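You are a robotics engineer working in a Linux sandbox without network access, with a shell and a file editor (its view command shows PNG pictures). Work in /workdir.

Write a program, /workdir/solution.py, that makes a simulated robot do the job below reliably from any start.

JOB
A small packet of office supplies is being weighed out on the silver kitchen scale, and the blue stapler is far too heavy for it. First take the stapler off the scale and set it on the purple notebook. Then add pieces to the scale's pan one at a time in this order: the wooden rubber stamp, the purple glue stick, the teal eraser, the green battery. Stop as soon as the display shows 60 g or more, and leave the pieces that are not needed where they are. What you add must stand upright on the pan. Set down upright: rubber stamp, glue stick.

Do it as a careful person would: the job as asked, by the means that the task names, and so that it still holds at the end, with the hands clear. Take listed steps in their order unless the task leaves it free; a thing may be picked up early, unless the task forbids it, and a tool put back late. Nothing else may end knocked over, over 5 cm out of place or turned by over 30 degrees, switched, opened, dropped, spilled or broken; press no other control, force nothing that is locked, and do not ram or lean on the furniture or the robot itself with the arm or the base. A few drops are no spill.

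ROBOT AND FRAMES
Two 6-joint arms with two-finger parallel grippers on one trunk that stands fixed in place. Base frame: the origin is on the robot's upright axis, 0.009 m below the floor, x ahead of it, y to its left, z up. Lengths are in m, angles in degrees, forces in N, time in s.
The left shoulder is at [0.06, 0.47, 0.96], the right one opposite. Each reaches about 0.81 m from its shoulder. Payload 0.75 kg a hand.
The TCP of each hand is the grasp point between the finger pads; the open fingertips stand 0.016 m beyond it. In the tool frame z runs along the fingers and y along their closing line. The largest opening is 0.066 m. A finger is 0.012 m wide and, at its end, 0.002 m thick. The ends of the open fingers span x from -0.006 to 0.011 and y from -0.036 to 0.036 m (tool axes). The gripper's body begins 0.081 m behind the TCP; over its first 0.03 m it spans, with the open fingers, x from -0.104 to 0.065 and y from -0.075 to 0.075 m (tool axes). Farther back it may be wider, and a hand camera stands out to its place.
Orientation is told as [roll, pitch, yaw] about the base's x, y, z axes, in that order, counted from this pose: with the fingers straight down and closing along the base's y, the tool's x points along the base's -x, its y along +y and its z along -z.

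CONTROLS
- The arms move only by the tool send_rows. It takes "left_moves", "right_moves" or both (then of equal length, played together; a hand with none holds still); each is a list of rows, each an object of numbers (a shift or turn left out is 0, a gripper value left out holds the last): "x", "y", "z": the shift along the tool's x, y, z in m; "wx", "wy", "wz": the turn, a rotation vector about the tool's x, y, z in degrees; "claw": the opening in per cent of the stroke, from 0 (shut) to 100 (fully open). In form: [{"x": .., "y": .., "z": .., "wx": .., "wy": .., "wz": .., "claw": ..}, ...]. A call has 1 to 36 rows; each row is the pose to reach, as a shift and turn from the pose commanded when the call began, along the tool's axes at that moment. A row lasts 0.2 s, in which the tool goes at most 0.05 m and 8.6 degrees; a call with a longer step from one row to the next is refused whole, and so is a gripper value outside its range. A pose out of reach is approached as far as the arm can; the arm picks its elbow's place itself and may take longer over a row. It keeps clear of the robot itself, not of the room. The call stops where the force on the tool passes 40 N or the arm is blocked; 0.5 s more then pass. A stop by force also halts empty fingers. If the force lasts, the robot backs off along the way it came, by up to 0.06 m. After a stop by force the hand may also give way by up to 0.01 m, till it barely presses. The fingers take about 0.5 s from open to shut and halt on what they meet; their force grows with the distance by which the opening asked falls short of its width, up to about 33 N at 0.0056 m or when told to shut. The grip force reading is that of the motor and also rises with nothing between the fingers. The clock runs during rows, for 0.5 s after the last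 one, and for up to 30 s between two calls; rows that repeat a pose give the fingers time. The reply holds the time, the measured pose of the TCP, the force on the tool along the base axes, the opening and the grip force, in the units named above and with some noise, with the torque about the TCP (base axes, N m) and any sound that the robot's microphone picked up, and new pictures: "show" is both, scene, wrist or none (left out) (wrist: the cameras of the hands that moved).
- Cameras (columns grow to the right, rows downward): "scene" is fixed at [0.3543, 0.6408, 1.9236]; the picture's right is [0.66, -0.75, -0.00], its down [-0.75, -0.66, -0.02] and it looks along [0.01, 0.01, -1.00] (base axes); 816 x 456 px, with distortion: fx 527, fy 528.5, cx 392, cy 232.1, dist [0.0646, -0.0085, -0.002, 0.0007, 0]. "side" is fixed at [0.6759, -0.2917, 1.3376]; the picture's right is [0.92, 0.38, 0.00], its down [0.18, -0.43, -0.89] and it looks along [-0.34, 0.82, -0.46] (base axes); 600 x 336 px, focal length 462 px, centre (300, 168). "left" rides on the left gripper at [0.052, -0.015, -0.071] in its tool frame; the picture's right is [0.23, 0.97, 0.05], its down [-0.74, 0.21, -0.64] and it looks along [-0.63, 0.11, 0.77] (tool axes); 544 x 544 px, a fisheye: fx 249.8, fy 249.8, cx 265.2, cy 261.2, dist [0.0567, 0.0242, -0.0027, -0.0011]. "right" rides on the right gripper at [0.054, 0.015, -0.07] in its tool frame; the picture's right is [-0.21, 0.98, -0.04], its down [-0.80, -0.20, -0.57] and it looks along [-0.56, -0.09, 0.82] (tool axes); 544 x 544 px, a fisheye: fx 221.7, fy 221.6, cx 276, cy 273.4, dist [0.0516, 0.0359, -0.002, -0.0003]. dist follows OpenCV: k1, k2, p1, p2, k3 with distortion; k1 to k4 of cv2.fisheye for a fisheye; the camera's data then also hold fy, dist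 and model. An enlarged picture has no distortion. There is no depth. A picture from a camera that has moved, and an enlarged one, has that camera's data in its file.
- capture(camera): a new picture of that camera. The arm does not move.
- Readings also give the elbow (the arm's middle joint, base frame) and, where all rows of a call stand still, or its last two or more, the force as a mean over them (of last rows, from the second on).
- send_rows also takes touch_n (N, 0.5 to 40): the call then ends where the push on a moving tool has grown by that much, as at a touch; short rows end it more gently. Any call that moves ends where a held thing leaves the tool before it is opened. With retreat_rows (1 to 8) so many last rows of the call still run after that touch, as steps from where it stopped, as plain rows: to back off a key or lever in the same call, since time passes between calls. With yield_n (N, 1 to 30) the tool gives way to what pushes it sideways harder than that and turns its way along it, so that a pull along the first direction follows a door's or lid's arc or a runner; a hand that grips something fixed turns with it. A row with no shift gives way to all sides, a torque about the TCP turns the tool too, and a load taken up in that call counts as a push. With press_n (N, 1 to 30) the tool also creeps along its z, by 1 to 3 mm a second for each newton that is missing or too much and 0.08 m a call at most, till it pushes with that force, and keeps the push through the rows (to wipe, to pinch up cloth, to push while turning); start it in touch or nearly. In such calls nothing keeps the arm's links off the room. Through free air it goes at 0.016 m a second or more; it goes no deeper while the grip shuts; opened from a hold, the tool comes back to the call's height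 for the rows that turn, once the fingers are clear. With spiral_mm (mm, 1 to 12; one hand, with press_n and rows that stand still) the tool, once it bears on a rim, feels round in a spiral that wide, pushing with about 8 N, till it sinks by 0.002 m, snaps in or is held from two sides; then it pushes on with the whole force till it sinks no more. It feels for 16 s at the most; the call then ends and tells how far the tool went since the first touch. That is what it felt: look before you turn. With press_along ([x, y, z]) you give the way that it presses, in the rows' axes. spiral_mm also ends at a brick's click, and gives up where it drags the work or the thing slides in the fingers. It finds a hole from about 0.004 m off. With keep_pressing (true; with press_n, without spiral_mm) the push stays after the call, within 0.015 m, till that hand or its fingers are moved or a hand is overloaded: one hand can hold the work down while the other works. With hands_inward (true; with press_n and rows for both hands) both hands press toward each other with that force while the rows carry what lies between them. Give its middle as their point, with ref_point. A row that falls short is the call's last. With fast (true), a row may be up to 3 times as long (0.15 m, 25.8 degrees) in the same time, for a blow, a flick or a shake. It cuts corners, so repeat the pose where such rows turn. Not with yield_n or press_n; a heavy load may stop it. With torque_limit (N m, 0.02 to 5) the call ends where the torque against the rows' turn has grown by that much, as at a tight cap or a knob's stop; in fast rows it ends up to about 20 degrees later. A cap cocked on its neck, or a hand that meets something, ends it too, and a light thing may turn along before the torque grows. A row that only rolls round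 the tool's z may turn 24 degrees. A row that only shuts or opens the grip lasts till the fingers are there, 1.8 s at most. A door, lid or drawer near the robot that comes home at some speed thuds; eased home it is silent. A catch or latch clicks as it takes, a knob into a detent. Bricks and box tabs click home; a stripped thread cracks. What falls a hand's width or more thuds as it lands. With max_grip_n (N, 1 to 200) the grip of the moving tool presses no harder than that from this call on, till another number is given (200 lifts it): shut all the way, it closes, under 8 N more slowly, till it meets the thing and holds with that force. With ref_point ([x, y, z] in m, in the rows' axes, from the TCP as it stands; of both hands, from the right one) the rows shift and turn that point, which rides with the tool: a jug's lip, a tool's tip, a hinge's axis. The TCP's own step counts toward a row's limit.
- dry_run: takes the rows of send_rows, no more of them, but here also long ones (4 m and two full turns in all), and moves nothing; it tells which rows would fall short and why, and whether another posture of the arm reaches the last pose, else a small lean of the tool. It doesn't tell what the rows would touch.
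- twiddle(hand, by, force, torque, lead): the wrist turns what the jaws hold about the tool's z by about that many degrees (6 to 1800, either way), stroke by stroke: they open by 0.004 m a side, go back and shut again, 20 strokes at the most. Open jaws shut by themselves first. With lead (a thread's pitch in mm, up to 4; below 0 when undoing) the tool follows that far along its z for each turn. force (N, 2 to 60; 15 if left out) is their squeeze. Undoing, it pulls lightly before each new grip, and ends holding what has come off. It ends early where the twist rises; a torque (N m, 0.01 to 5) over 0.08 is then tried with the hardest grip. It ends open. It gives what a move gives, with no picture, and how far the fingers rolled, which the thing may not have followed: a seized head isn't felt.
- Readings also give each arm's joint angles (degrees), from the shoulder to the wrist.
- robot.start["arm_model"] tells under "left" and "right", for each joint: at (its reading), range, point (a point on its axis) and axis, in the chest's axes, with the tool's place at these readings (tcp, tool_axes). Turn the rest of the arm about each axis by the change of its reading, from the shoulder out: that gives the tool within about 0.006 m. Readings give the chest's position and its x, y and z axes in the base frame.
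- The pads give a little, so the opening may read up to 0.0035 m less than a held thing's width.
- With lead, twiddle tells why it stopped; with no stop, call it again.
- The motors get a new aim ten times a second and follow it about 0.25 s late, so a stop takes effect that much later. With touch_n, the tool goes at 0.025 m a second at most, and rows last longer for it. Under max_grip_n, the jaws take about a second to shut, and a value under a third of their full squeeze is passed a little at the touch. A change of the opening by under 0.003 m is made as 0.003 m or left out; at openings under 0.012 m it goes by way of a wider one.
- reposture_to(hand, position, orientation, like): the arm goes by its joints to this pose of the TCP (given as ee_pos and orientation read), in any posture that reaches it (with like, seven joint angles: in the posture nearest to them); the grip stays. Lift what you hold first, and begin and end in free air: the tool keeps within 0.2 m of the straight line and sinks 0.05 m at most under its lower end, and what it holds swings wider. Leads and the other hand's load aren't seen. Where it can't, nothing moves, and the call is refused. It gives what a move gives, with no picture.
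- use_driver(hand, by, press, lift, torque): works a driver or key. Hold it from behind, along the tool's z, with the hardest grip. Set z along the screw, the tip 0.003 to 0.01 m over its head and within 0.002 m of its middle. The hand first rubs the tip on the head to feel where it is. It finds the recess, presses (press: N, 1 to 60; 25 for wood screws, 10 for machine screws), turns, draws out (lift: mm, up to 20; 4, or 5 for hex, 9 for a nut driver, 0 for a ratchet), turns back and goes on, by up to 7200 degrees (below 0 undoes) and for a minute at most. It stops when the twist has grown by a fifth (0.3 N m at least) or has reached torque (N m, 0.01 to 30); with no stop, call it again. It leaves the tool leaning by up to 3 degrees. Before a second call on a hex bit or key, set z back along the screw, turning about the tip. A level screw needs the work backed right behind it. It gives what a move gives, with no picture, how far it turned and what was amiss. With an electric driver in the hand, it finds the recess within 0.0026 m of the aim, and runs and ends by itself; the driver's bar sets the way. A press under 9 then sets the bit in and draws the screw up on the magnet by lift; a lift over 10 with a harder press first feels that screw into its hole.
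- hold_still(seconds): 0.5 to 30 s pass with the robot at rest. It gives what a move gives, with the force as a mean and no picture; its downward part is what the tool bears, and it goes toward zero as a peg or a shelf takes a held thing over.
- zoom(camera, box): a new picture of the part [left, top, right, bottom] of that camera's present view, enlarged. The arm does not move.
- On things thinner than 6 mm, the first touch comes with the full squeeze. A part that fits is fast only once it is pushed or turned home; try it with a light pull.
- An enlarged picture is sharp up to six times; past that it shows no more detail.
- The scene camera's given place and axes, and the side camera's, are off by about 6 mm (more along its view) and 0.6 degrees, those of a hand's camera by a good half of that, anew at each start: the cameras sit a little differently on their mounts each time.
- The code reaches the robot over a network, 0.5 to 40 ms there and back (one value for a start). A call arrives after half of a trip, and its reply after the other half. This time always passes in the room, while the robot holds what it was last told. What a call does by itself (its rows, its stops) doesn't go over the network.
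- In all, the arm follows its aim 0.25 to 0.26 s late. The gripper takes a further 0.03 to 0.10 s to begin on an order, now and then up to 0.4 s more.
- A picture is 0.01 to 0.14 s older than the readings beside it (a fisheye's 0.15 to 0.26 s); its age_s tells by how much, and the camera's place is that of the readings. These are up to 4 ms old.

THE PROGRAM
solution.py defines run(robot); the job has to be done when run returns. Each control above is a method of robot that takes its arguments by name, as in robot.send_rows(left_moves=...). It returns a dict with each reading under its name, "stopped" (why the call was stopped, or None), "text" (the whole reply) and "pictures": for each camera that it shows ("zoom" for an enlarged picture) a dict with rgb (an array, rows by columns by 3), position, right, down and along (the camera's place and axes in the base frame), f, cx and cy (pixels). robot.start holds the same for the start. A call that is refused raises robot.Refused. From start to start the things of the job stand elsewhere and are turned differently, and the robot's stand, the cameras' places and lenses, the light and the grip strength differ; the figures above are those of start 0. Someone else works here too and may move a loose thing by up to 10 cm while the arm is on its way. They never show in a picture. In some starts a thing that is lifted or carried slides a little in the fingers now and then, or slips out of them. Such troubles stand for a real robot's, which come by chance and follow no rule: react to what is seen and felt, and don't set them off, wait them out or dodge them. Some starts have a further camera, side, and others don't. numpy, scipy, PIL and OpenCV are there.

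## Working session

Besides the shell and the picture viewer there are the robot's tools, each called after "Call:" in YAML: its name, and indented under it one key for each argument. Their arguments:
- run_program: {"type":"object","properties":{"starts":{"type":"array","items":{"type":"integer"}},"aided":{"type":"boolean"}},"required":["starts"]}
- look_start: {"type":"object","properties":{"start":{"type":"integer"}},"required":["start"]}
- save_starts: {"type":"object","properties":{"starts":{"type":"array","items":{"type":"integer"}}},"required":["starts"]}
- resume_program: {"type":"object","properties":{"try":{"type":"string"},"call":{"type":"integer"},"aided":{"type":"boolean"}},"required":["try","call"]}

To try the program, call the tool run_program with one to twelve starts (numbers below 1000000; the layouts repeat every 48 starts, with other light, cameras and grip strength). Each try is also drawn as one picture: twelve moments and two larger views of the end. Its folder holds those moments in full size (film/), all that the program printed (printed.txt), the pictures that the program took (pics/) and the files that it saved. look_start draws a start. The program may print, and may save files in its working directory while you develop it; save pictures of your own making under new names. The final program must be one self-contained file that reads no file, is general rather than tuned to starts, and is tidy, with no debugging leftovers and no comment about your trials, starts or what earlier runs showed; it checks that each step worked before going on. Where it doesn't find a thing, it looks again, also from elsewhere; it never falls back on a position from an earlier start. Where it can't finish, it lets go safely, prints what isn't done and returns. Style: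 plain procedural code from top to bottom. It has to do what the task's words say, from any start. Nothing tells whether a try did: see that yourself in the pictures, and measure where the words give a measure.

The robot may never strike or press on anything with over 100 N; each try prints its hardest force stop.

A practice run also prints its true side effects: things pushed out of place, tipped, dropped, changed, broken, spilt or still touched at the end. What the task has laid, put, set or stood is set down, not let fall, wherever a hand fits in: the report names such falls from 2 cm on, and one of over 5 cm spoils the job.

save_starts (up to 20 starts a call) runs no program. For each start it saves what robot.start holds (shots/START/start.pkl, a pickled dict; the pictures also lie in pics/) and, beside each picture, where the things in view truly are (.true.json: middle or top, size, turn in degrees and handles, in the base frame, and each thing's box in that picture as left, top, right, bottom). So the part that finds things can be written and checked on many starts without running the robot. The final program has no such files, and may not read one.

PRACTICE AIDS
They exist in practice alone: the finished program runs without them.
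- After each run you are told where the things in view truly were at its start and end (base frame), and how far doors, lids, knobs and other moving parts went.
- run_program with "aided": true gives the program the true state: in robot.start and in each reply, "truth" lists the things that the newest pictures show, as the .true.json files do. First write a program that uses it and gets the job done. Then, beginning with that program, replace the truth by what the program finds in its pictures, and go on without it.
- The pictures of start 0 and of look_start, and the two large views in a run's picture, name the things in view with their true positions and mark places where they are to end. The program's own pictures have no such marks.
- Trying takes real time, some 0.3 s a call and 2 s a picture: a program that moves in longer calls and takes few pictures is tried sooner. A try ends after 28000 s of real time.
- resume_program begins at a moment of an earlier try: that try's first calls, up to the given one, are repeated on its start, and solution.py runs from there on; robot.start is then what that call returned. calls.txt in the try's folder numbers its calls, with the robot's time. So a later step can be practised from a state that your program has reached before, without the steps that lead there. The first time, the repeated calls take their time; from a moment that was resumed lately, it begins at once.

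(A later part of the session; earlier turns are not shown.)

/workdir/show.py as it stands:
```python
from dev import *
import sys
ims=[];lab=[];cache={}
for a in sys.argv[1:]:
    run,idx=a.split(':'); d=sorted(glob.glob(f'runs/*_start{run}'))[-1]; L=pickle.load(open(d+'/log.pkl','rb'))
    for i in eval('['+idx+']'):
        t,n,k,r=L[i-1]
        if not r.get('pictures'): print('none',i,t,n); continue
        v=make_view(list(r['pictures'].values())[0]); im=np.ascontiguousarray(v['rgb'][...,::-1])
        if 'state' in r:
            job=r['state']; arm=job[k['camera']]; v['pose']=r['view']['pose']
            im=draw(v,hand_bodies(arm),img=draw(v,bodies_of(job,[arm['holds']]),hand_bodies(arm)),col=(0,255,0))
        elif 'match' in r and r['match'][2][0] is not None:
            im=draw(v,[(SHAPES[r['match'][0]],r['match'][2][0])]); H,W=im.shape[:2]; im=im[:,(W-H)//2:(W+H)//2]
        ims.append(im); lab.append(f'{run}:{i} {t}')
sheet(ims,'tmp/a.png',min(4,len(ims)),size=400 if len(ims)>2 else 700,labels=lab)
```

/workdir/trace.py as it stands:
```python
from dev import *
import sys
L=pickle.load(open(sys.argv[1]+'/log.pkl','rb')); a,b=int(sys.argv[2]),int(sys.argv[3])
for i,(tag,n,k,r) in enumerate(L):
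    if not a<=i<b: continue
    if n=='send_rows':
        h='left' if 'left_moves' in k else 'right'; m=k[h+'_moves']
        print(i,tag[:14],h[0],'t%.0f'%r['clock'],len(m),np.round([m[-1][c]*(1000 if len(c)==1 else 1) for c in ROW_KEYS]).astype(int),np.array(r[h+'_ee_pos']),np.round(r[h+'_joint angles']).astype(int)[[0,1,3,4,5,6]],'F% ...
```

Call:
run_program:
  starts: [98,100,101,102,103,104,108,112]

```text
start 98: the program ran to its end; ended at 147 s after 139 calls; force stops 0; side effects: none; picture: runs/009_start98/film.png
truly, at the start (base frame, m): stapler middle [0.52, -0.008, 0.785], turned -90.0 degrees; notebook middle [0.439, 0.233, 0.757], turned -11.0 degrees; rubber stamp middle [0.294, 0.112, 0.79], turned 97.0 degrees; kitchen scale pan top [0.52, -0.008, 0.769], turned -90.0 degrees; glue stick middle [0.392, -0.14, 0.799], turned -132.0 degrees; kitchen scale tare button middle [0.416, -0.063, 0.77], slid to -0.0 (shut 0.0, open 0.002); eraser middle [0.302, 0.005, 0.757], turned -63.0 degrees; stapler arm middle [0.513, -0.008, 0.808], turned to -0.0 degrees (shut 0.0, open 6.0); punch lever middle [0.462, -0.278, 0.817], turned to -0.0 degrees (shut 0.0, open 30.0); punch pins middle [0.431, -0.289, 0.793], slid to -0.0 (shut 0.0, open 0.008); battery middle [0.512, -0.136, 0.758], turned -89.0 degrees; kitchen scale middle [0.502, -0.008, 0.76], turned -90.0 degrees; hole punch middle [0.454, -0.281, 0.774], turned -72.0 degrees; clear key middle [0.649, -0.2, 0.766], slid to -0.0 (shut 0.0, open 0.002); zero key middle [0.647, -0.226, 0.766], slid to -0.0 (shut 0.0, open 0.002); equals key middle [0.644, -0.253, 0.766], slid to -0.0 (shut 0.0, open 0.002)
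truly, at the end (base frame, m): stapler middle [0.442, 0.228, 0.78], turned -44.0 degrees; notebook middle [0.439, 0.233, 0.757], turned -11.0 degrees; rubber stamp middle [0.503, 0.022, 0.808], turned 166.0 degrees; kitchen scale pan top [0.52, -0.008, 0.769], turned -90.0 degrees; glue stick middle [0.492, -0.037, 0.817], turned -126.0 degrees; punch pins middle [0.431, -0.289, 0.793], slid to -0.0 (shut 0.0, open 0.008)
truly, parts that move: kitchen scale tare button slides from 0 (shut) to 2 (open) mm: -0 at the start, -0 to -0 on the way, -0 at the end; stapler arm turns from 0 (shut) to 6 (open) degrees: -0 at the start, -0 to -0 on the way, -0 at the end; punch lever turns from 0 (shut) to 30 (open) degrees: -0 at the start, -0 to -0 on the way, -0 at the end; punch pins slides from 0 (shut) to 8 (open) mm: -0 at the start, -0 to -0 on the way, -0 at the end; clear key slides from 0 (shut) to 2 (open) mm: -0 at the start, -0 to -0 on the way, -0 at the end; zero key slides from 0 (shut) to 2 (open) mm: -0 at the start, -0 to -0 on the way, -0 at the end; equals key slides from 0 (shut) to 2 (open) mm: -0 at the start, -0 to -0 on the way, -0 at the end; one key slides from 0 (shut) to 2 (open) mm: -0 at the start, -0 to -0 on the way, -0 at the end
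stapl l5 g0 =0 | stamp l4 s2/0 g-0 =45 | glue  r3 g4 =85 | Done.

start 100: the program ran to its end; ended at 184 s after 182 calls; force stops 0; side effects: none; picture: runs/009_start100/film.png
truly, at the start (base frame, m): stapler middle [0.659, 0.376, 0.794], turned -98.0 degrees; notebook middle [0.578, 0.613, 0.766], turned 4.0 degrees; rubber stamp middle [0.399, 0.439, 0.799], turned -131.0 degrees; kitchen scale pan top [0.659, 0.376, 0.778], turned -98.0 degrees; glue stick middle [0.444, 0.178, 0.808], turned 165.0 degrees; copier power button middle [0.379, -0.7, 1.033], slid to -0.0 (shut 0.0, open 0.002); eraser middle [0.439, 0.366, 0.765], turned -45.0 degrees; kitchen scale tare button middle [0.548, 0.337, 0.779], slid to -0.0 (shut 0.0, open 0.002); stapler arm middle [0.652, 0.377, 0.816], turned to -0.0 degrees (shut 0.0, open 6.0); kitchen scale middle [0.641, 0.379, 0.769], turned -98.0 degrees; battery middle [0.607, 0.219, 0.767], turned -121.0 degrees
truly, at the end (base frame, m): stapler middle [0.581, 0.613, 0.789], turned -42.0 degrees; notebook middle [0.578, 0.613, 0.766], turned 4.0 degrees; rubber stamp middle [0.648, 0.394, 0.817], turned -99.0 degrees; kitchen scale pan top [0.659, 0.376, 0.778], turned -98.0 degrees; glue stick middle [0.704, 0.371, 0.826], turned 149.0 degrees; copier power button middle [0.379, -0.7, 1.033], slid to -0.0 (shut 0.0, open 0.002); copier start button middle [0.464, -0.706, 1.033], slid to -0.0 (shut 0.0, open 0.002); copier lid middle [0.507, -0.929, 1.076], turned to -0.0 degrees (shut 0.0, open 70.0); smeared printout middle [0.103, -0.84, 0.74], its own corners [[0.211, -0.694, 0.74], [0.001, -0.689, 0.74], [-0.006, -0.986, 0.74], [0.204, -0.991, 0.74]], 100% lying open
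truly, parts that move: copier power button slides from 0 (shut) to 2 (open) mm: -0 at the start, -0 to -0 on the way, -0 at the end; kitchen scale tare button slides from 0 (shut) to 2 (open) mm: -0 at the start, -0 to -0 on the way, -0 at the end; stapler arm turns from 0 (shut) to 6 (open) degrees: -0 at the start, -0 to -0 on the way, -0 at the end; copier lid turns from 0 (shut) to 70 (open) degrees: -0 at the start, -0 to -0 on the way, -0 at the end; punch lever turns from 0 (shut) to 30 (open) degrees: -0 at the start, -0 to -0 on the way, -0 at the end; punch pins slides from 0 (shut) to 8 (open) mm: -0 at the start, -0 to -0 on the way, -0 at the end; clear key slides from 0 (shut) to 2 (open) mm: -0 at the start, -0 to -0 on the way, -0 at the end; one key slides from 0 (shut) to 2 (open) mm: -0 at the start, -0 to -0 on the way, -0 at the end
stapl l2 Xtake@21 stapl l2 g-2 =0 | stamp l4 g2 =45 | glue  l5 Xtake@124 glue  l6 s7/0 s6/0 g3 =85 | Done.

start 101: the program ran to its end; ended at 123 s after 125 calls; force stops 0; side effects: none; picture: runs/009_start101/film.png
truly, at the start (base frame, m): stapler middle [0.537, 0.108, 0.789], turned -86.0 degrees; notebook middle [0.403, 0.321, 0.761], turned 2.0 degrees; rubber stamp middle [0.276, 0.206, 0.794], turned 150.0 degrees; kitchen scale pan top [0.536, 0.108, 0.773], turned -86.0 degrees; glue stick middle [0.334, -0.056, 0.803], turned -157.0 degrees; eraser middle [0.343, 0.028, 0.761], turned -114.0 degrees; kitchen scale tare button middle [0.436, 0.046, 0.774], slid to -0.0 (shut 0.0, open 0.002); battery middle [0.503, -0.058, 0.762], turned -98.0 degrees; punch pins middle [0.531, -0.165, 0.797], slid to -0.0 (shut 0.0, open 0.008); punch lever middle [0.564, -0.172, 0.821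], turned to -0.0 degrees (shut 0.0, open 30.0); stapler arm middle [0.53, 0.108, 0.812], turned to -0.0 degrees (shut 0.0, open 6.0); hole punch middle [0.555, -0.17, 0.778], turned -102.0 degrees; kitchen scale middle [0.519, 0.107, 0.764], turned -86.0 degrees; clear key middle [0.669, -0.089, 0.77], slid to -0.0 (shut 0.0, open 0.002); zero key middle [0.673, -0.116, 0.77], slid to -0.0 (shut 0.0, open 0.002); equals key middle [0.676, -0.143, 0.77], slid to -0.0 (shut 0.0, open 0.002)
truly, at the end (base frame, m): stapler middle [0.405, 0.32, 0.784], turned -149.0 degrees; notebook middle [0.403, 0.321, 0.761], turned 1.0 degrees; rubber stamp middle [0.535, 0.134, 0.812], turned 168.0 degrees; kitchen scale pan top [0.536, 0.108, 0.773], turned -86.0 degrees; glue stick middle [0.334, -0.056, 0.803], turned -157.0 degrees; stapler arm middle [0.402, 0.326, 0.807], turned to -0.0 degrees (shut 0.0, open 6.0); document middle [0.547, 0.615, 0.756], its own corners [[0.409, 0.734, 0.755], [0.389, 0.525, 0.757], [0.684, 0.496, 0.755], [0.705, 0.705, 0.757]], 100% lying open; document middle [0.577, 0.651, 0.756], its own corners [[0.44, 0.771, 0.756], [0.418, 0.562, 0.755], [0.713, 0.531, 0.756], [0.735, 0.739, 0.761]], 100% lying open
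truly, parts that move: kitchen scale tare button slides from 0 (shut) to 2 (open) mm: -0 at the start, -0 to -0 on the way, -0 at the end; punch pins slides from 0 (shut) to 8 (open) mm: -0 at the start, -0 to -0 on the way, -0 at the end; punch lever turns from 0 (shut) to 30 (open) degrees: -0 at the start, -0 to -0 on the way, -0 at the end; stapler arm turns from 0 (shut) to 6 (open) degrees: -0 at the start, -0 to -0 on the way, -0 at the end; clear key slides from 0 (shut) to 2 (open) mm: -0 at the start, -0 to -0 on the way, -0 at the end; zero key slides from 0 (shut) to 2 (open) mm: -0 at the start, -0 to -0 on the way, -0 at the end; equals key slides from 0 (shut) to 2 (open) mm: -0 at the start, -0 to -0 on the way, -0 at the end; one key slides from 0 (shut) to 2 (open) mm: -0 at the start, -0 to -0 on the way, -0 at the end
stapl l3 Xtake@23 stapl l2 g-4 =0 | stamp l3 g2 stapl None The packet is not weighed out: there is no way to bring the stapler onto the notebook.

start 102: the program ran to its end; ended at 144 s after 146 calls; force stops 0; side effects: none; picture: runs/009_start102/film.png
truly, at the start (base frame, m): stapler middle [0.571, -0.024, 0.779], turned -101.0 degrees; notebook middle [0.492, 0.213, 0.752], turned -7.0 degrees; rubber stamp middle [0.27, 0.084, 0.784], turned -174.0 degrees; kitchen scale pan top [0.571, -0.024, 0.763], turned -101.0 degrees; glue stick middle [0.369, -0.199, 0.794], turned -148.0 degrees; eraser middle [0.337, -0.103, 0.751], turned -103.0 degrees; kitchen scale tare button middle [0.459, -0.058, 0.764], slid to -0.0 (shut 0.0, open 0.002); punch lever middle [0.505, -0.295, 0.811], turned to -0.0 degrees (shut 0.0, open 30.0); stapler arm middle [0.565, -0.022, 0.802], turned to -0.0 degrees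 (shut 0.0, open 6.0); hole punch middle [0.496, -0.295, 0.769], turned -89.0 degrees; kitchen scale middle [0.554, -0.02, 0.754], turned -101.0 degrees; battery middle [0.567, -0.165, 0.752], turned -79.0 degrees
truly, at the end (base frame, m): stapler middle [0.505, 0.222, 0.774], turned -38.0 degrees; notebook middle [0.492, 0.213, 0.752], turned -7.0 degrees; rubber stamp middle [0.564, 0.006, 0.802], turned -101.0 degrees; kitchen scale pan top [0.571, -0.024, 0.763], turned -101.0 degrees; glue stick middle [0.555, -0.054, 0.812], turned -91.0 degrees
truly, parts that move: kitchen scale tare button slides from 0 (shut) to 2 (open) mm: -0 at the start, -0 to -0 on the way, -0 at the end; punch lever turns from 0 (shut) to 30 (open) degrees: -0 at the start, -0 to -0 on the way, -0 at the end; stapler arm turns from 0 (shut) to 6 (open) degrees: -0 at the start, -0 to -0 on the way, -0 at the end; clear key slides from 0 (shut) to 2 (open) mm: -0 at the start, -0 to -0 on the way, -0 at the end; zero key slides from 0 (shut) to 2 (open) mm: -0 at the start, -0 to -0 on the way, -0 at the end; one key slides from 0 (shut) to 2 (open) mm: -0 at the start, -0 to -0 on the way, -0 at the end; two key slides from 0 (shut) to 2 (open) mm: -0 at the start, -0 to -0 on the way, -0 at the end; silver clip jaw turns from 0 (shut) to 30 (open) degrees: -0 at the start, -0 to -0 on the way, -0 at the end
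stapl l6 g0 =0 | stamp l5 g1 =45 | glue  r5 s11/8 g2 =85 | Done.

start 103: the program ran to its end; ended at 133 s after 136 calls; force stops 0; side effects: copier lid is still touched; picture: runs/009_start103/film.png
truly, at the start (base frame, m): stapler middle [0.601, 0.411, 0.792], turned -106.0 degrees; notebook middle [0.521, 0.662, 0.765], turned -4.0 degrees; rubber stamp middle [0.349, 0.469, 0.797], turned -56.0 degrees; kitchen scale pan top [0.601, 0.411, 0.776], turned -106.0 degrees; glue stick middle [0.448, 0.258, 0.807], turned -180.0 degrees; punch lever middle [0.527, 0.153, 0.824], turned to -0.0 degrees (shut 0.0, open 30.0); eraser middle [0.416, 0.356, 0.764], turned -102.0 degrees; hole punch middle [0.518, 0.156, 0.782], turned -105.0 degrees; kitchen scale tare button middle [0.486, 0.387, 0.777], slid to -0.0 (shut 0.0, open 0.002); stapler arm middle [0.594, 0.413, 0.815], turned to -0.0 degrees (shut 0.0, open 6.0); battery middle [0.551, 0.253, 0.765], turned -82.0 degrees; kitchen scale middle [0.584, 0.416, 0.767], turned -106.0 degrees
truly, at the end (base frame, m): stapler middle [0.519, 0.665, 0.787], turned -35.0 degrees; notebook middle [0.521, 0.662, 0.765], turned -4.0 degrees; rubber stamp middle [0.609, 0.441, 0.815], turned -32.0 degrees; kitchen scale pan top [0.601, 0.411, 0.776], turned -106.0 degrees; glue stick middle [0.564, 0.391, 0.825], turned -155.0 degrees; copier power button middle [0.307, -0.658, 1.031], slid to -0.0 (shut 0.0, open 0.002); copier start button middle [0.392, -0.666, 1.031], slid to -0.0 (shut 0.0, open 0.002); copier lid middle [0.433, -0.889, 1.074], turned to -0.0 degrees (shut 0.0, open 70.0); copier paper drawer middle [0.44, -0.806, 0.77], slid to 0.0 (shut 0.0, open 0.29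); smeared printout middle [0.03, -0.796, 0.738], its own corners [[0.139, -0.651, 0.739], [-0.07, -0.644, 0.739], [-0.08, -0.941, 0.738], [0.13, -0.948, 0.739]], 100% lying open
truly, parts that move: punch lever turns from 0 (shut) to 30 (open) degrees: -0 at the start, -0 to -0 on the way, -0 at the end; kitchen scale tare button slides from 0 (shut) to 2 (open) mm: -0 at the start, -0 to -0 on the way, -0 at the end; stapler arm turns from 0 (shut) to 6 (open) degrees: -0 at the start, -0 to -0 on the way, -0 at the end; copier lid turns from 0 (shut) to 70 (open) degrees: -0 at the start, -0 to -0 on the way, -0 at the end; copier paper drawer slides from 0 (shut) to 290 (open) mm: 0 at the start, 0 to 0 on the way, 0 at the end; clear key slides from 0 (shut) to 2 (open) mm: -0 at the start, -0 to -0 on the way, -0 at the end; one key slides from 0 (shut) to 2 (open) mm: -0 at the start, -0 to -0 on the way, -0 at the end; silver clip jaw turns from 0 (shut) to 30 (open) degrees: -0 at the start, -0 to -0 on the way, -0 at the end
stapl l2 g2 =0 | stamp l2 g0 =45 | glue  l1 s2/1 g3 =85 | Done.

start 104: the program ran to its end; ended at 164 s after 155 calls; force stops 0; side effects: none; picture: runs/009_start104/film.png
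truly, at the start (base frame, m): stapler middle [0.519, -0.024, 0.79], turned -99.0 degrees; notebook middle [0.418, 0.216, 0.763], turned -1.0 degrees; rubber stamp middle [0.28, 0.045, 0.795], turned -174.0 degrees; kitchen scale pan top [0.519, -0.024, 0.774], turned -99.0 degrees; glue stick middle [0.308, -0.206, 0.805], turned -87.0 degrees; eraser middle [0.309, -0.108, 0.762], turned -101.0 degrees; kitchen scale tare button middle [0.407, -0.062, 0.775], slid to -0.0 (shut 0.0, open 0.002); punch pins middle [0.423, -0.28, 0.798], slid to -0.0 (shut 0.0, open 0.008); punch lever middle [0.45, -0.3, 0.822], turned to -0.0 degrees (shut 0.0, open 30.0); stapler arm middle [0.512, -0.023, 0.813], turned to -0.0 degrees (shut 0.0, open 6.0); hole punch middle [0.443, -0.294, 0.78], turned -126.0 degrees; battery middle [0.517, -0.17, 0.763], turned -134.0 degrees; kitchen scale middle [0.501, -0.021, 0.765], turned -99.0 degrees; clear key middle [0.567, -0.306, 0.772], slid to -0.0 (shut 0.0, open 0.002); one key middle [0.589, -0.292, 0.772], slid to -0.0 (shut 0.0, open 0.002); four key middle [0.611, -0.278, 0.772], slid to -0.0 (shut 0.0, open 0.002)
truly, at the end (base frame, m): stapler middle [0.424, 0.21, 0.785], turned -31.0 degrees; notebook middle [0.418, 0.216, 0.763], turned -1.0 degrees; rubber stamp middle [0.504, -0.022, 0.813], turned 170.0 degrees; kitchen scale pan top [0.519, -0.024, 0.774], turned -99.0 degrees; glue stick middle [0.557, -0.075, 0.823], turned -135.0 degrees; punch lever middle [0.45, -0.3, 0.822], turned to -0.0 degrees (shut 0.0, open 30.0)
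truly, parts that move: kitchen scale tare button slides from 0 (shut) to 2 (open) mm: -0 at the start, -0 to -0 on the way, -0 at the end; punch pins slides from 0 (shut) to 8 (open) mm: -0 at the start, -0 to -0 on the way, -0 at the end; punch lever turns from 0 (shut) to 30 (open) degrees: -0 at the start, -0 to -0 on the way, -0 at the end; stapler arm turns from 0 (shut) to 6 (open) degrees: -0 at the start, -0 to -0 on the way, -0 at the end; clear key slides from 0 (shut) to 2 (open) mm: -0 at the start, -0 to -0 on the way, -0 at the end; one key slides from 0 (shut) to 2 (open) mm: -0 at the start, -0 to -0 on the way, -0 at the end; four key slides from 0 (shut) to 2 (open) mm: -0 at the start, -0 to -0 on the way, -0 at the end; seven key slides from 0 (shut) to 2 (open) mm: -0 at the start, -0 to -0 on the way, -0 at the end
stapl l5 g1 =0 | stamp r3 g-1 =45 | glue  r9 Xtake@100 glue  r9 g2 =85 | Done.

start 108: the program ran to its end; ended at 143 s after 136 calls; force stops 0; side effects: none; picture: runs/009_start108/film.png
truly, at the start (base frame, m): stapler middle [0.52, -0.03, 0.788], turned -80.0 degrees; notebook middle [0.424, 0.181, 0.76], turned 1.0 degrees; rubber stamp middle [0.341, -0.005, 0.793], turned -70.0 degrees; kitchen scale pan top [0.52, -0.03, 0.772], turned -80.0 degrees; glue stick middle [0.357, -0.284, 0.802], turned -136.0 degrees; stapler arm middle [0.513, -0.031, 0.81], turned to -0.0 degrees (shut 0.0, open 6.0); punch lever middle [0.481, -0.345, 0.819], turned to -0.0 degrees (shut 0.0, open 30.0); battery middle [0.45, -0.231, 0.761], turned -52.0 degrees; eraser middle [0.294, -0.149, 0.76], turned -112.0 degrees; kitchen scale tare button middle [0.427, -0.102, 0.773], slid to -0.0 (shut 0.0, open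 0.002); kitchen scale middle [0.502, -0.033, 0.763], turned -80.0 degrees; hole punch middle [0.474, -0.339, 0.777], turned -126.0 degrees; clear key middle [0.613, -0.287, 0.769], slid to -0.0 (shut 0.0, open 0.002); one key middle [0.634, -0.273, 0.769], slid to -0.0 (shut 0.0, open 0.002); zero key middle [0.628, -0.31, 0.769], slid to -0.0 (shut 0.0, open 0.002); four key middle [0.655, -0.258, 0.769], slid to -0.0 (shut 0.0, open 0.002)
truly, at the end (base frame, m): stapler middle [0.435, 0.157, 0.783], turned -44.0 degrees; notebook middle [0.424, 0.181, 0.76], turned 1.0 degrees; rubber stamp middle [0.519, -0.013, 0.811], turned -96.0 degrees; kitchen scale pan top [0.52, -0.03, 0.772], turned -80.0 degrees; glue stick middle [0.483, -0.08, 0.82], turned -131.0 degrees; punch lever middle [0.481, -0.345, 0.819], turned to -0.0 degrees (shut 0.0, open 30.0); punch pins middle [0.454, -0.325, 0.796], slid to -0.0 (shut 0.0, open 0.008)
truly, parts that move: stapler arm turns from 0 (shut) to 6 (open) degrees: -0 at the start, -0 to -0 on the way, -0 at the end; punch lever turns from 0 (shut) to 30 (open) degrees: -0 at the start, -0 to -0 on the way, -0 at the end; kitchen scale tare button slides from 0 (shut) to 2 (open) mm: -0 at the start, -0 to -0 on the way, -0 at the end; clear key slides from 0 (shut) to 2 (open) mm: -0 at the start, -0 to -0 on the way, -0 at the end; one key slides from 0 (shut) to 2 (open) mm: -0 at the start, -0 to -0 on the way, -0 at the end; zero key slides from 0 (shut) to 2 (open) mm: -0 at the start, -0 to -0 on the way, -0 at the end; four key slides from 0 (shut) to 2 (open) mm: -0 at the start, -0 to -0 on the way, -0 at the end; seven key slides from 0 (shut) to 2 (open) mm: -0 at the start, -0 to -0 on the way, -0 at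 the end
stapl r5 g4 =0 | stamp r3 g0 =45 | glue  r5 g-1 =85 | Done.

start 112: the program ran to its end; ended at 201 s after 187 calls; force stops 0; side effects: none; picture: runs/009_start112/film.png
truly, at the start (base frame, m): stapler middle [0.56, 0.153, 0.776], turned -54.0 degrees; notebook middle [0.333, 0.247, 0.749], turned 45.0 degrees; rubber stamp middle [0.344, -0.053, 0.781], turned 61.0 degrees; glue stick middle [0.604, -0.188, 0.791], turned -171.0 degrees; eraser middle [0.449, -0.021, 0.748], turned -21.0 degrees; kitchen scale tare button middle [0.508, 0.047, 0.761], slid to -0.0 (shut 0.0, open 0.002); stapler arm middle [0.554, 0.149, 0.799], turned to -0.0 degrees (shut 0.0, open 6.0); kitchen scale middle [0.545, 0.142, 0.751], turned -54.0 degrees; battery middle [0.658, 0.033, 0.749], turned -2.0 degrees; document middle [0.417, 0.551, 0.744], its own corners [[0.26, 0.46, 0.743], [0.45, 0.372, 0.745], [0.575, 0.641, 0.746], [0.385, 0.729, 0.746]], 100% lying open; document middle [0.278, 0.558, 0.744], its own corners [[0.097, 0.572, 0.743], [0.205, 0.392, 0.745], [0.459, 0.545, 0.743], [0.351, 0.725, 0.745]], 100% lying open; document middle [0.446, 0.552, 0.745], its own corners [[0.289, 0.461, 0.745], [0.48, 0.373, 0.744], [0.604, 0.643, 0.748], [0.413, 0.731, 0.745]], 100% lying open
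truly, at the end (base frame, m): stapler middle [0.334, 0.249, 0.771], turned -105.0 degrees; notebook middle [0.334, 0.247, 0.749], turned 45.0 degrees; rubber stamp middle [0.562, 0.173, 0.799], turned 81.0 degrees; kitchen scale pan top [0.56, 0.153, 0.76], turned -54.0 degrees; glue stick middle [0.509, 0.151, 0.809], turned -120.0 degrees; document middle [0.28, 0.605, 0.744], its own corners [[0.099, 0.62, 0.744], [0.206, 0.439, 0.743], [0.462, 0.591, 0.743], [0.354, 0.771, 0.748]], 100% lying open; document middle [0.278, 0.558, 0.744], its own corners [[0.097, 0.572, 0.743], [0.205, 0.392, 0.745], [0.459, 0.545, 0.743], [0.351, 0.725, 0.745]], 100% lying open; document middle [0.28, 0.668, 0.743], its own corners [[0.1, 0.692, 0.746], [0.197, 0.506, 0.743], [0.46, 0.643, 0.743], [0.363, 0.83, 0.747]], 100% lying open; document middle [0.251, 0.678, 0.743], its own corners [[0.069, 0.68, 0.745], [0.188, 0.507, 0.743], [0.433, 0.675, 0.743], [0.314, 0.848, 0.75]], 100% lying open; document middle [0.283, 0.687, 0.744], its own corners [[0.103, 0.712, 0.748], [0.199, 0.526, 0.743], [0.463, 0.663, 0.743], [0.366, 0.848, 0.751]], 100% lying open; document middle [0.42, 0.593, 0.744], its own corners [[0.256, 0.513, 0.744], [0.44, 0.412, 0.743], [0.584, 0.672, 0.746], [0.4, 0.773, 0.745]], 100% lying open; document middle [0.417, 0.551, 0.744], its own corners [[0.26, 0.46, 0.743], [0.45, 0.372, 0.745], [0.575, 0.641, 0.746], [0.385, 0.729, 0.746]], 100% lying open; document middle [0.226, 0.796, 0.744], its own corners [[0.045, 0.817, 0.746], [0.146, 0.633, 0.743], [0.406, 0.775, 0.744], [0.306, 0.96, 0.747]], 100% lying open; document middle [0.446, 0.552, 0.745], its own corners [[0.289, 0.461, 0.745], [0.48, 0.373, 0.744], [0.604, 0.643, 0.748], [0.413, 0.731, 0.745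]], 100% lying open; document middle [0.124, 0.788, 0.743], its own corners [[-0.051, 0.74, 0.746], [0.111, 0.607, 0.743], [0.3, 0.836, 0.743], [0.138, 0.97, 0.743]], 100% lying open; document middle [0.117, 0.804, 0.743], its own corners [[-0.061, 0.768, 0.748], [0.091, 0.624, 0.743], [0.295, 0.839, 0.743], [0.143, 0.984, 0.743]], 100% lying open
truly, parts that move: kitchen scale tare button slides from 0 (shut) to 2 (open) mm: -0 at the start, -0 to -0 on the way, -0 at the end; stapler arm turns from 0 (shut) to 6 (open) degrees: -0 at the start, -0 to -0 on the way, -0 at the end; zero key slides from 0 (shut) to 2 (open) mm: -0 at the start, -0 to -0 on the way, -0 at the end; equals key slides from 0 (shut) to 2 (open) mm: -0 at the start, -0 to -0 on the way, -0 at the end; clear key slides from 0 (shut) to 2 (open) mm: -0 at the start, -0 to -0 on the way, -0 at the end; plus key slides from 0 (shut) to 2 (open) mm: -0 at the start, -0 to -0 on the way, -0 at the end; punch lever turns from 0 (shut) to 30 (open) degrees: -0 at the start, -0 to -0 on the way, -0 at the end; two key slides from 0 (shut) to 2 (open) mm: -0 at the start, -0 to -0 on the way, -0 at the end
stapl l5 Xtake@19 stapl l2 g0 =0 | stamp l3 g-2 =45 | glue  r11 g3 glue  l4 g3 =85 | Done.
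```

```bash
cd /workdir && for s in 100 101 104 112; do echo == $s; grep -B3 -A1 FAIL runs/009_start$s/trace.txt | cut -c1-200; done; tail -2 runs/009_start101/trace.txt; grep -h SLID runs/009*/trace.txt; grep -B1 -h lowered runs/009*/trace.txt | grep -o "sup.*" | tr '\n' ' '; python trace.py runs/009_start103 0 6
```

```text
== 100
 17 look l 0.99 [  9  -1 -13] [-2  1  3] sight stapler 0.98 [0 0]
 19 look l 0.92 [  7   0 -15] [-1  0  3] sight stapler 0.98 [0 0]
 21 look l 0.23 [  7   0 -15] [-1  0  3] sight stapler 0.02 None
 21 FAIL take
 34 survey True L0.745 sl89 ne69 sp67 sp0 sp13 sp0 sm100 ge98 es67 bt87  scale[650 382] noteb[592 613] stapl[650 430] stamp[408 443] glue [451 181] erase[447 370] batte[636 207]L
--
120 look l 0.76 [  4   0 -19] [-1  2  3] sight glue stick 0.65 [0 0]
122 look l 0.66 [  5  -1 -19] [-1  2  3] sight glue stick 0.51 [0 0]
124 look l 0.54 [  5  -1 -18] [-1  2  3] sight glue stick 0.38 None
124 FAIL take
137 survey True L0.745 sl98 ne63 sp89 sm9 sm31 sm65 sm0 ge99 es66 bt87  scale[650 382] noteb[592 613] stapl[592 618] stamp[657 396] glue [451 181] erase[447 370] batte[636 207]L
== 101
 18 look l 1.00 [-3  1  0] [ 1  0 -1] sight stapler 1.00 [0 0]
 20 look l 0.98 [-5 -2  0] [1 0 0] sight stapler 0.96 [-1  0]
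 23 look l 0.15 [-5 -2  0] [1 0 0] sight stapler 0.06 None
 23 FAIL take
 37 survey True L0.752 sl86 ne100 sp98 sm100 ge53 ge94 es63 bt61 bt0 bt0 bt0  scale[517 118] noteb[401 331] stapl[482 155] stamp[273 214] glue [335 -49] erase[343  37] batte[528 -50]L
== 104
 97 weigh 45
 97 PLAN glue stick right c8.6 lean 30 to [557 -74 778]
100 look r 0.28 [-3  4  0] [ 1  1 -4] sight glue stick 0.07 None
100 FAIL take
113 survey True L0.760 sl11 sl1 sl96 ne99 sp80 sm88 ge53 ge99 es64 bt80  scale[502 -20] noteb[423 219] stapl[426 212] stamp[505 -20] glue [ 309 -204] erase[ 313 -105] batte[ 534 -186]L
== 112
 15 look l 0.96 [ -4  -7 -11] [ 1 -1  3] sight stapler 0.99 [0 0]
 17 look l 0.93 [ -3  -8 -11] [ 1 -1  3] sight stapler 1.00 [0 0]
 19 look l 0.23 [ -3  -8 -11] [ 1 -1  3] sight stapler 0.02 None
 19 FAIL take
 30 survey True L0.729 sl87 ne79 sp14 sp73 sm78 ge93 es96 bt94  scale[542 136] noteb[335 241] stapl[505 149] stamp[340 -60] glue [ 602 -195] erase[445 -28] batte[656   3]L
126 survey True L0.752 sl97 ne100 sp67 sp0 sp90 sm92 ge52 ge96 es56 bt59 bt0 bt0 bt0  scale[517 118] noteb[402 330] stapl[993 395]L stamp[534 145] glue [335 -49] erase[344  36] batte[528 -50]L
126 PLAN stapler None150 look l 0.91 [  7  -1 -14] [0 0 3] held 0.93 0.41/0.83 tilt 1 h 11 o 23.7 SLID [4 0 6] [ 0.  0. -0.] sup 0.00/0
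153 look l 0.82 [  7  -1 -14] [ 0 -1  3] held 0.93 0.35/0.75 tilt 0 h 14 o 23.5 SLID [3 0 6] [ 0.  0. -0.] sup 0.75/68
121 look r 0.93 [-8 11 -8] [-1 -1  6] held 0.71 0.52/0.91 tilt 7 h 37 o 23.2 SLID [11  0 -4] [ 0.  8. -0.] sup 0.92/117
116 look l 0.82 [ -1 -13  -6] [-1 -2 -8] held 0.92 0.54/0.89 tilt 1 h 36 o 23.4 SLID [1 0 2] [ 0. -1. -0.] sup 0.88/136
 79 look l 0.82 [10 17 -5] [ 0  2 -2] held 0.82 0.70/0.85 tilt 1 h 28 o 25.5 SLID [-1  0  1] [ 0. -0. -0.] sup 0.82/28
sup 0.88/24 sup 0.67/45 sup 1.00/38 sup 1.00/32 sup 0.88/80 sup 0.89/28 sup 0.97/31 sup 0.84/116 sup 0.97/35 sup 1.00/61 sup 0.91/139 sup 0.93/27 sup 1.00/88 sup 1.00/22 sup 1.00/42 sup 0.94/34 sup 0.92/124 sup 0.97/36 sup 0.97/72 sup 0.00/0 sup 0.81/106 sup 0.96/25 sup 0.82/28 sup 0.82/126 1 park r t7 32 [  35 -629  -95    0   -1   35] [ 0.259 -0.611  1.057] [-36 -22 112   1  90  -2] F15 0.0653 
2 park l t11 16 [ 198 -151    5    0   -1   80] [0.102 0.232 1.059] [ 81 -22 113  -1  90   1] F16 0.066 
```

View /workdir/runs/009_start103/film.png

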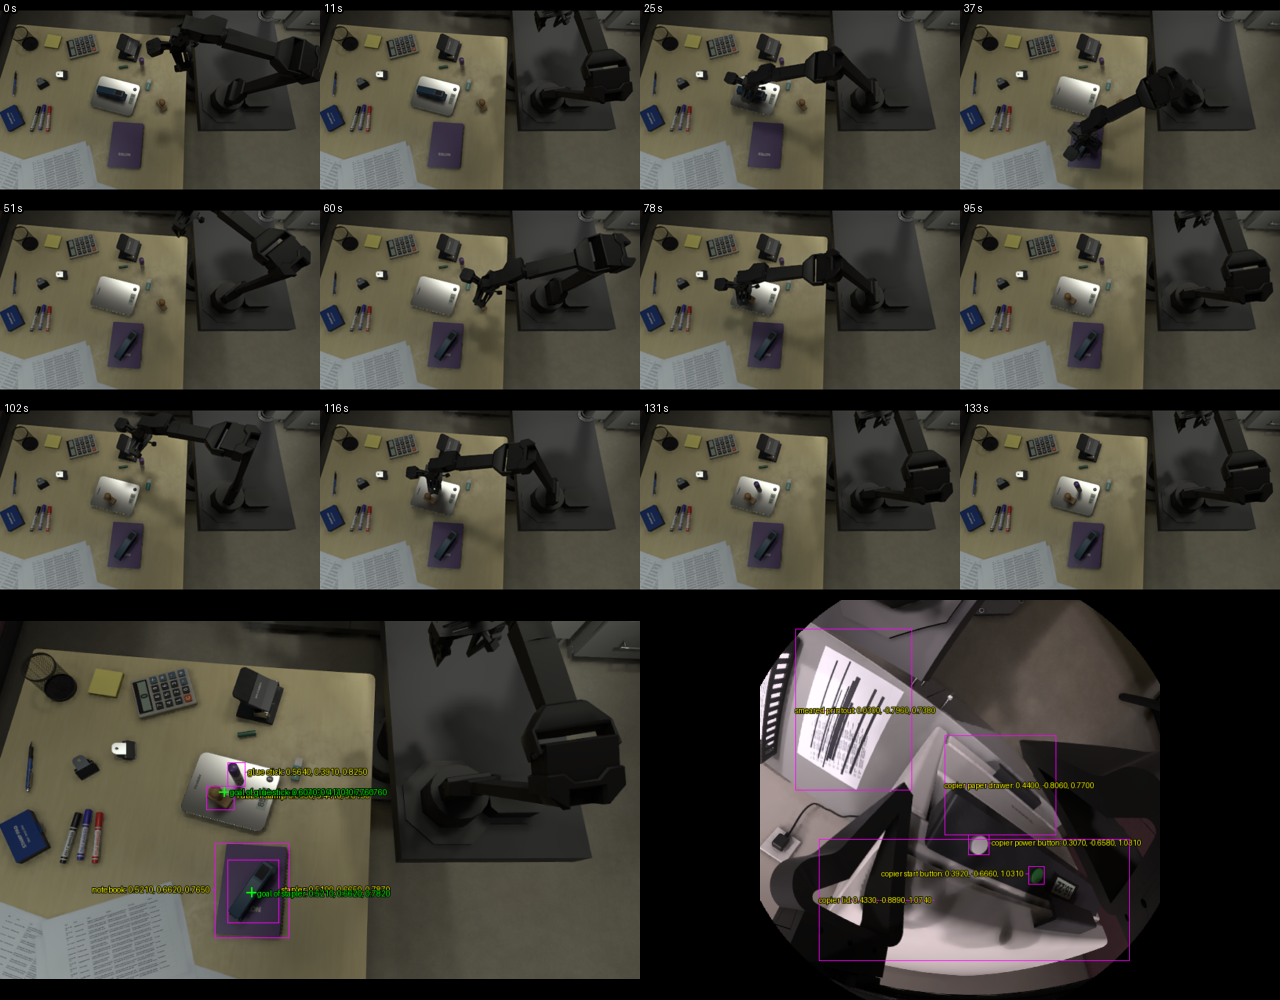

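```bash
cd /workdir && python show.py 100:120,124,131,132,133 104:100 101:113,115 112:23,24 102:121 100:130; grep -A4 "PLAN glue" runs/009_start104/trace.txt | tail -5
```

```text
113 PLAN glue stick right c8.8 lean 30 to [557 -74 778]
117 look r 0.80 [-2  2 -2] [-1  2 -4] sight glue stick 0.87 [0 0]
119 look r 0.72 [-4  3  0] [-1  2 -4] sight glue stick 0.83 [0 0]
121 look r 0.75 [-5  5  1] [-2  1 -4] sight glue stick 0.87 [0 0]
124 look r 0.87 [-5  5  1] [-2  1 -5]
```

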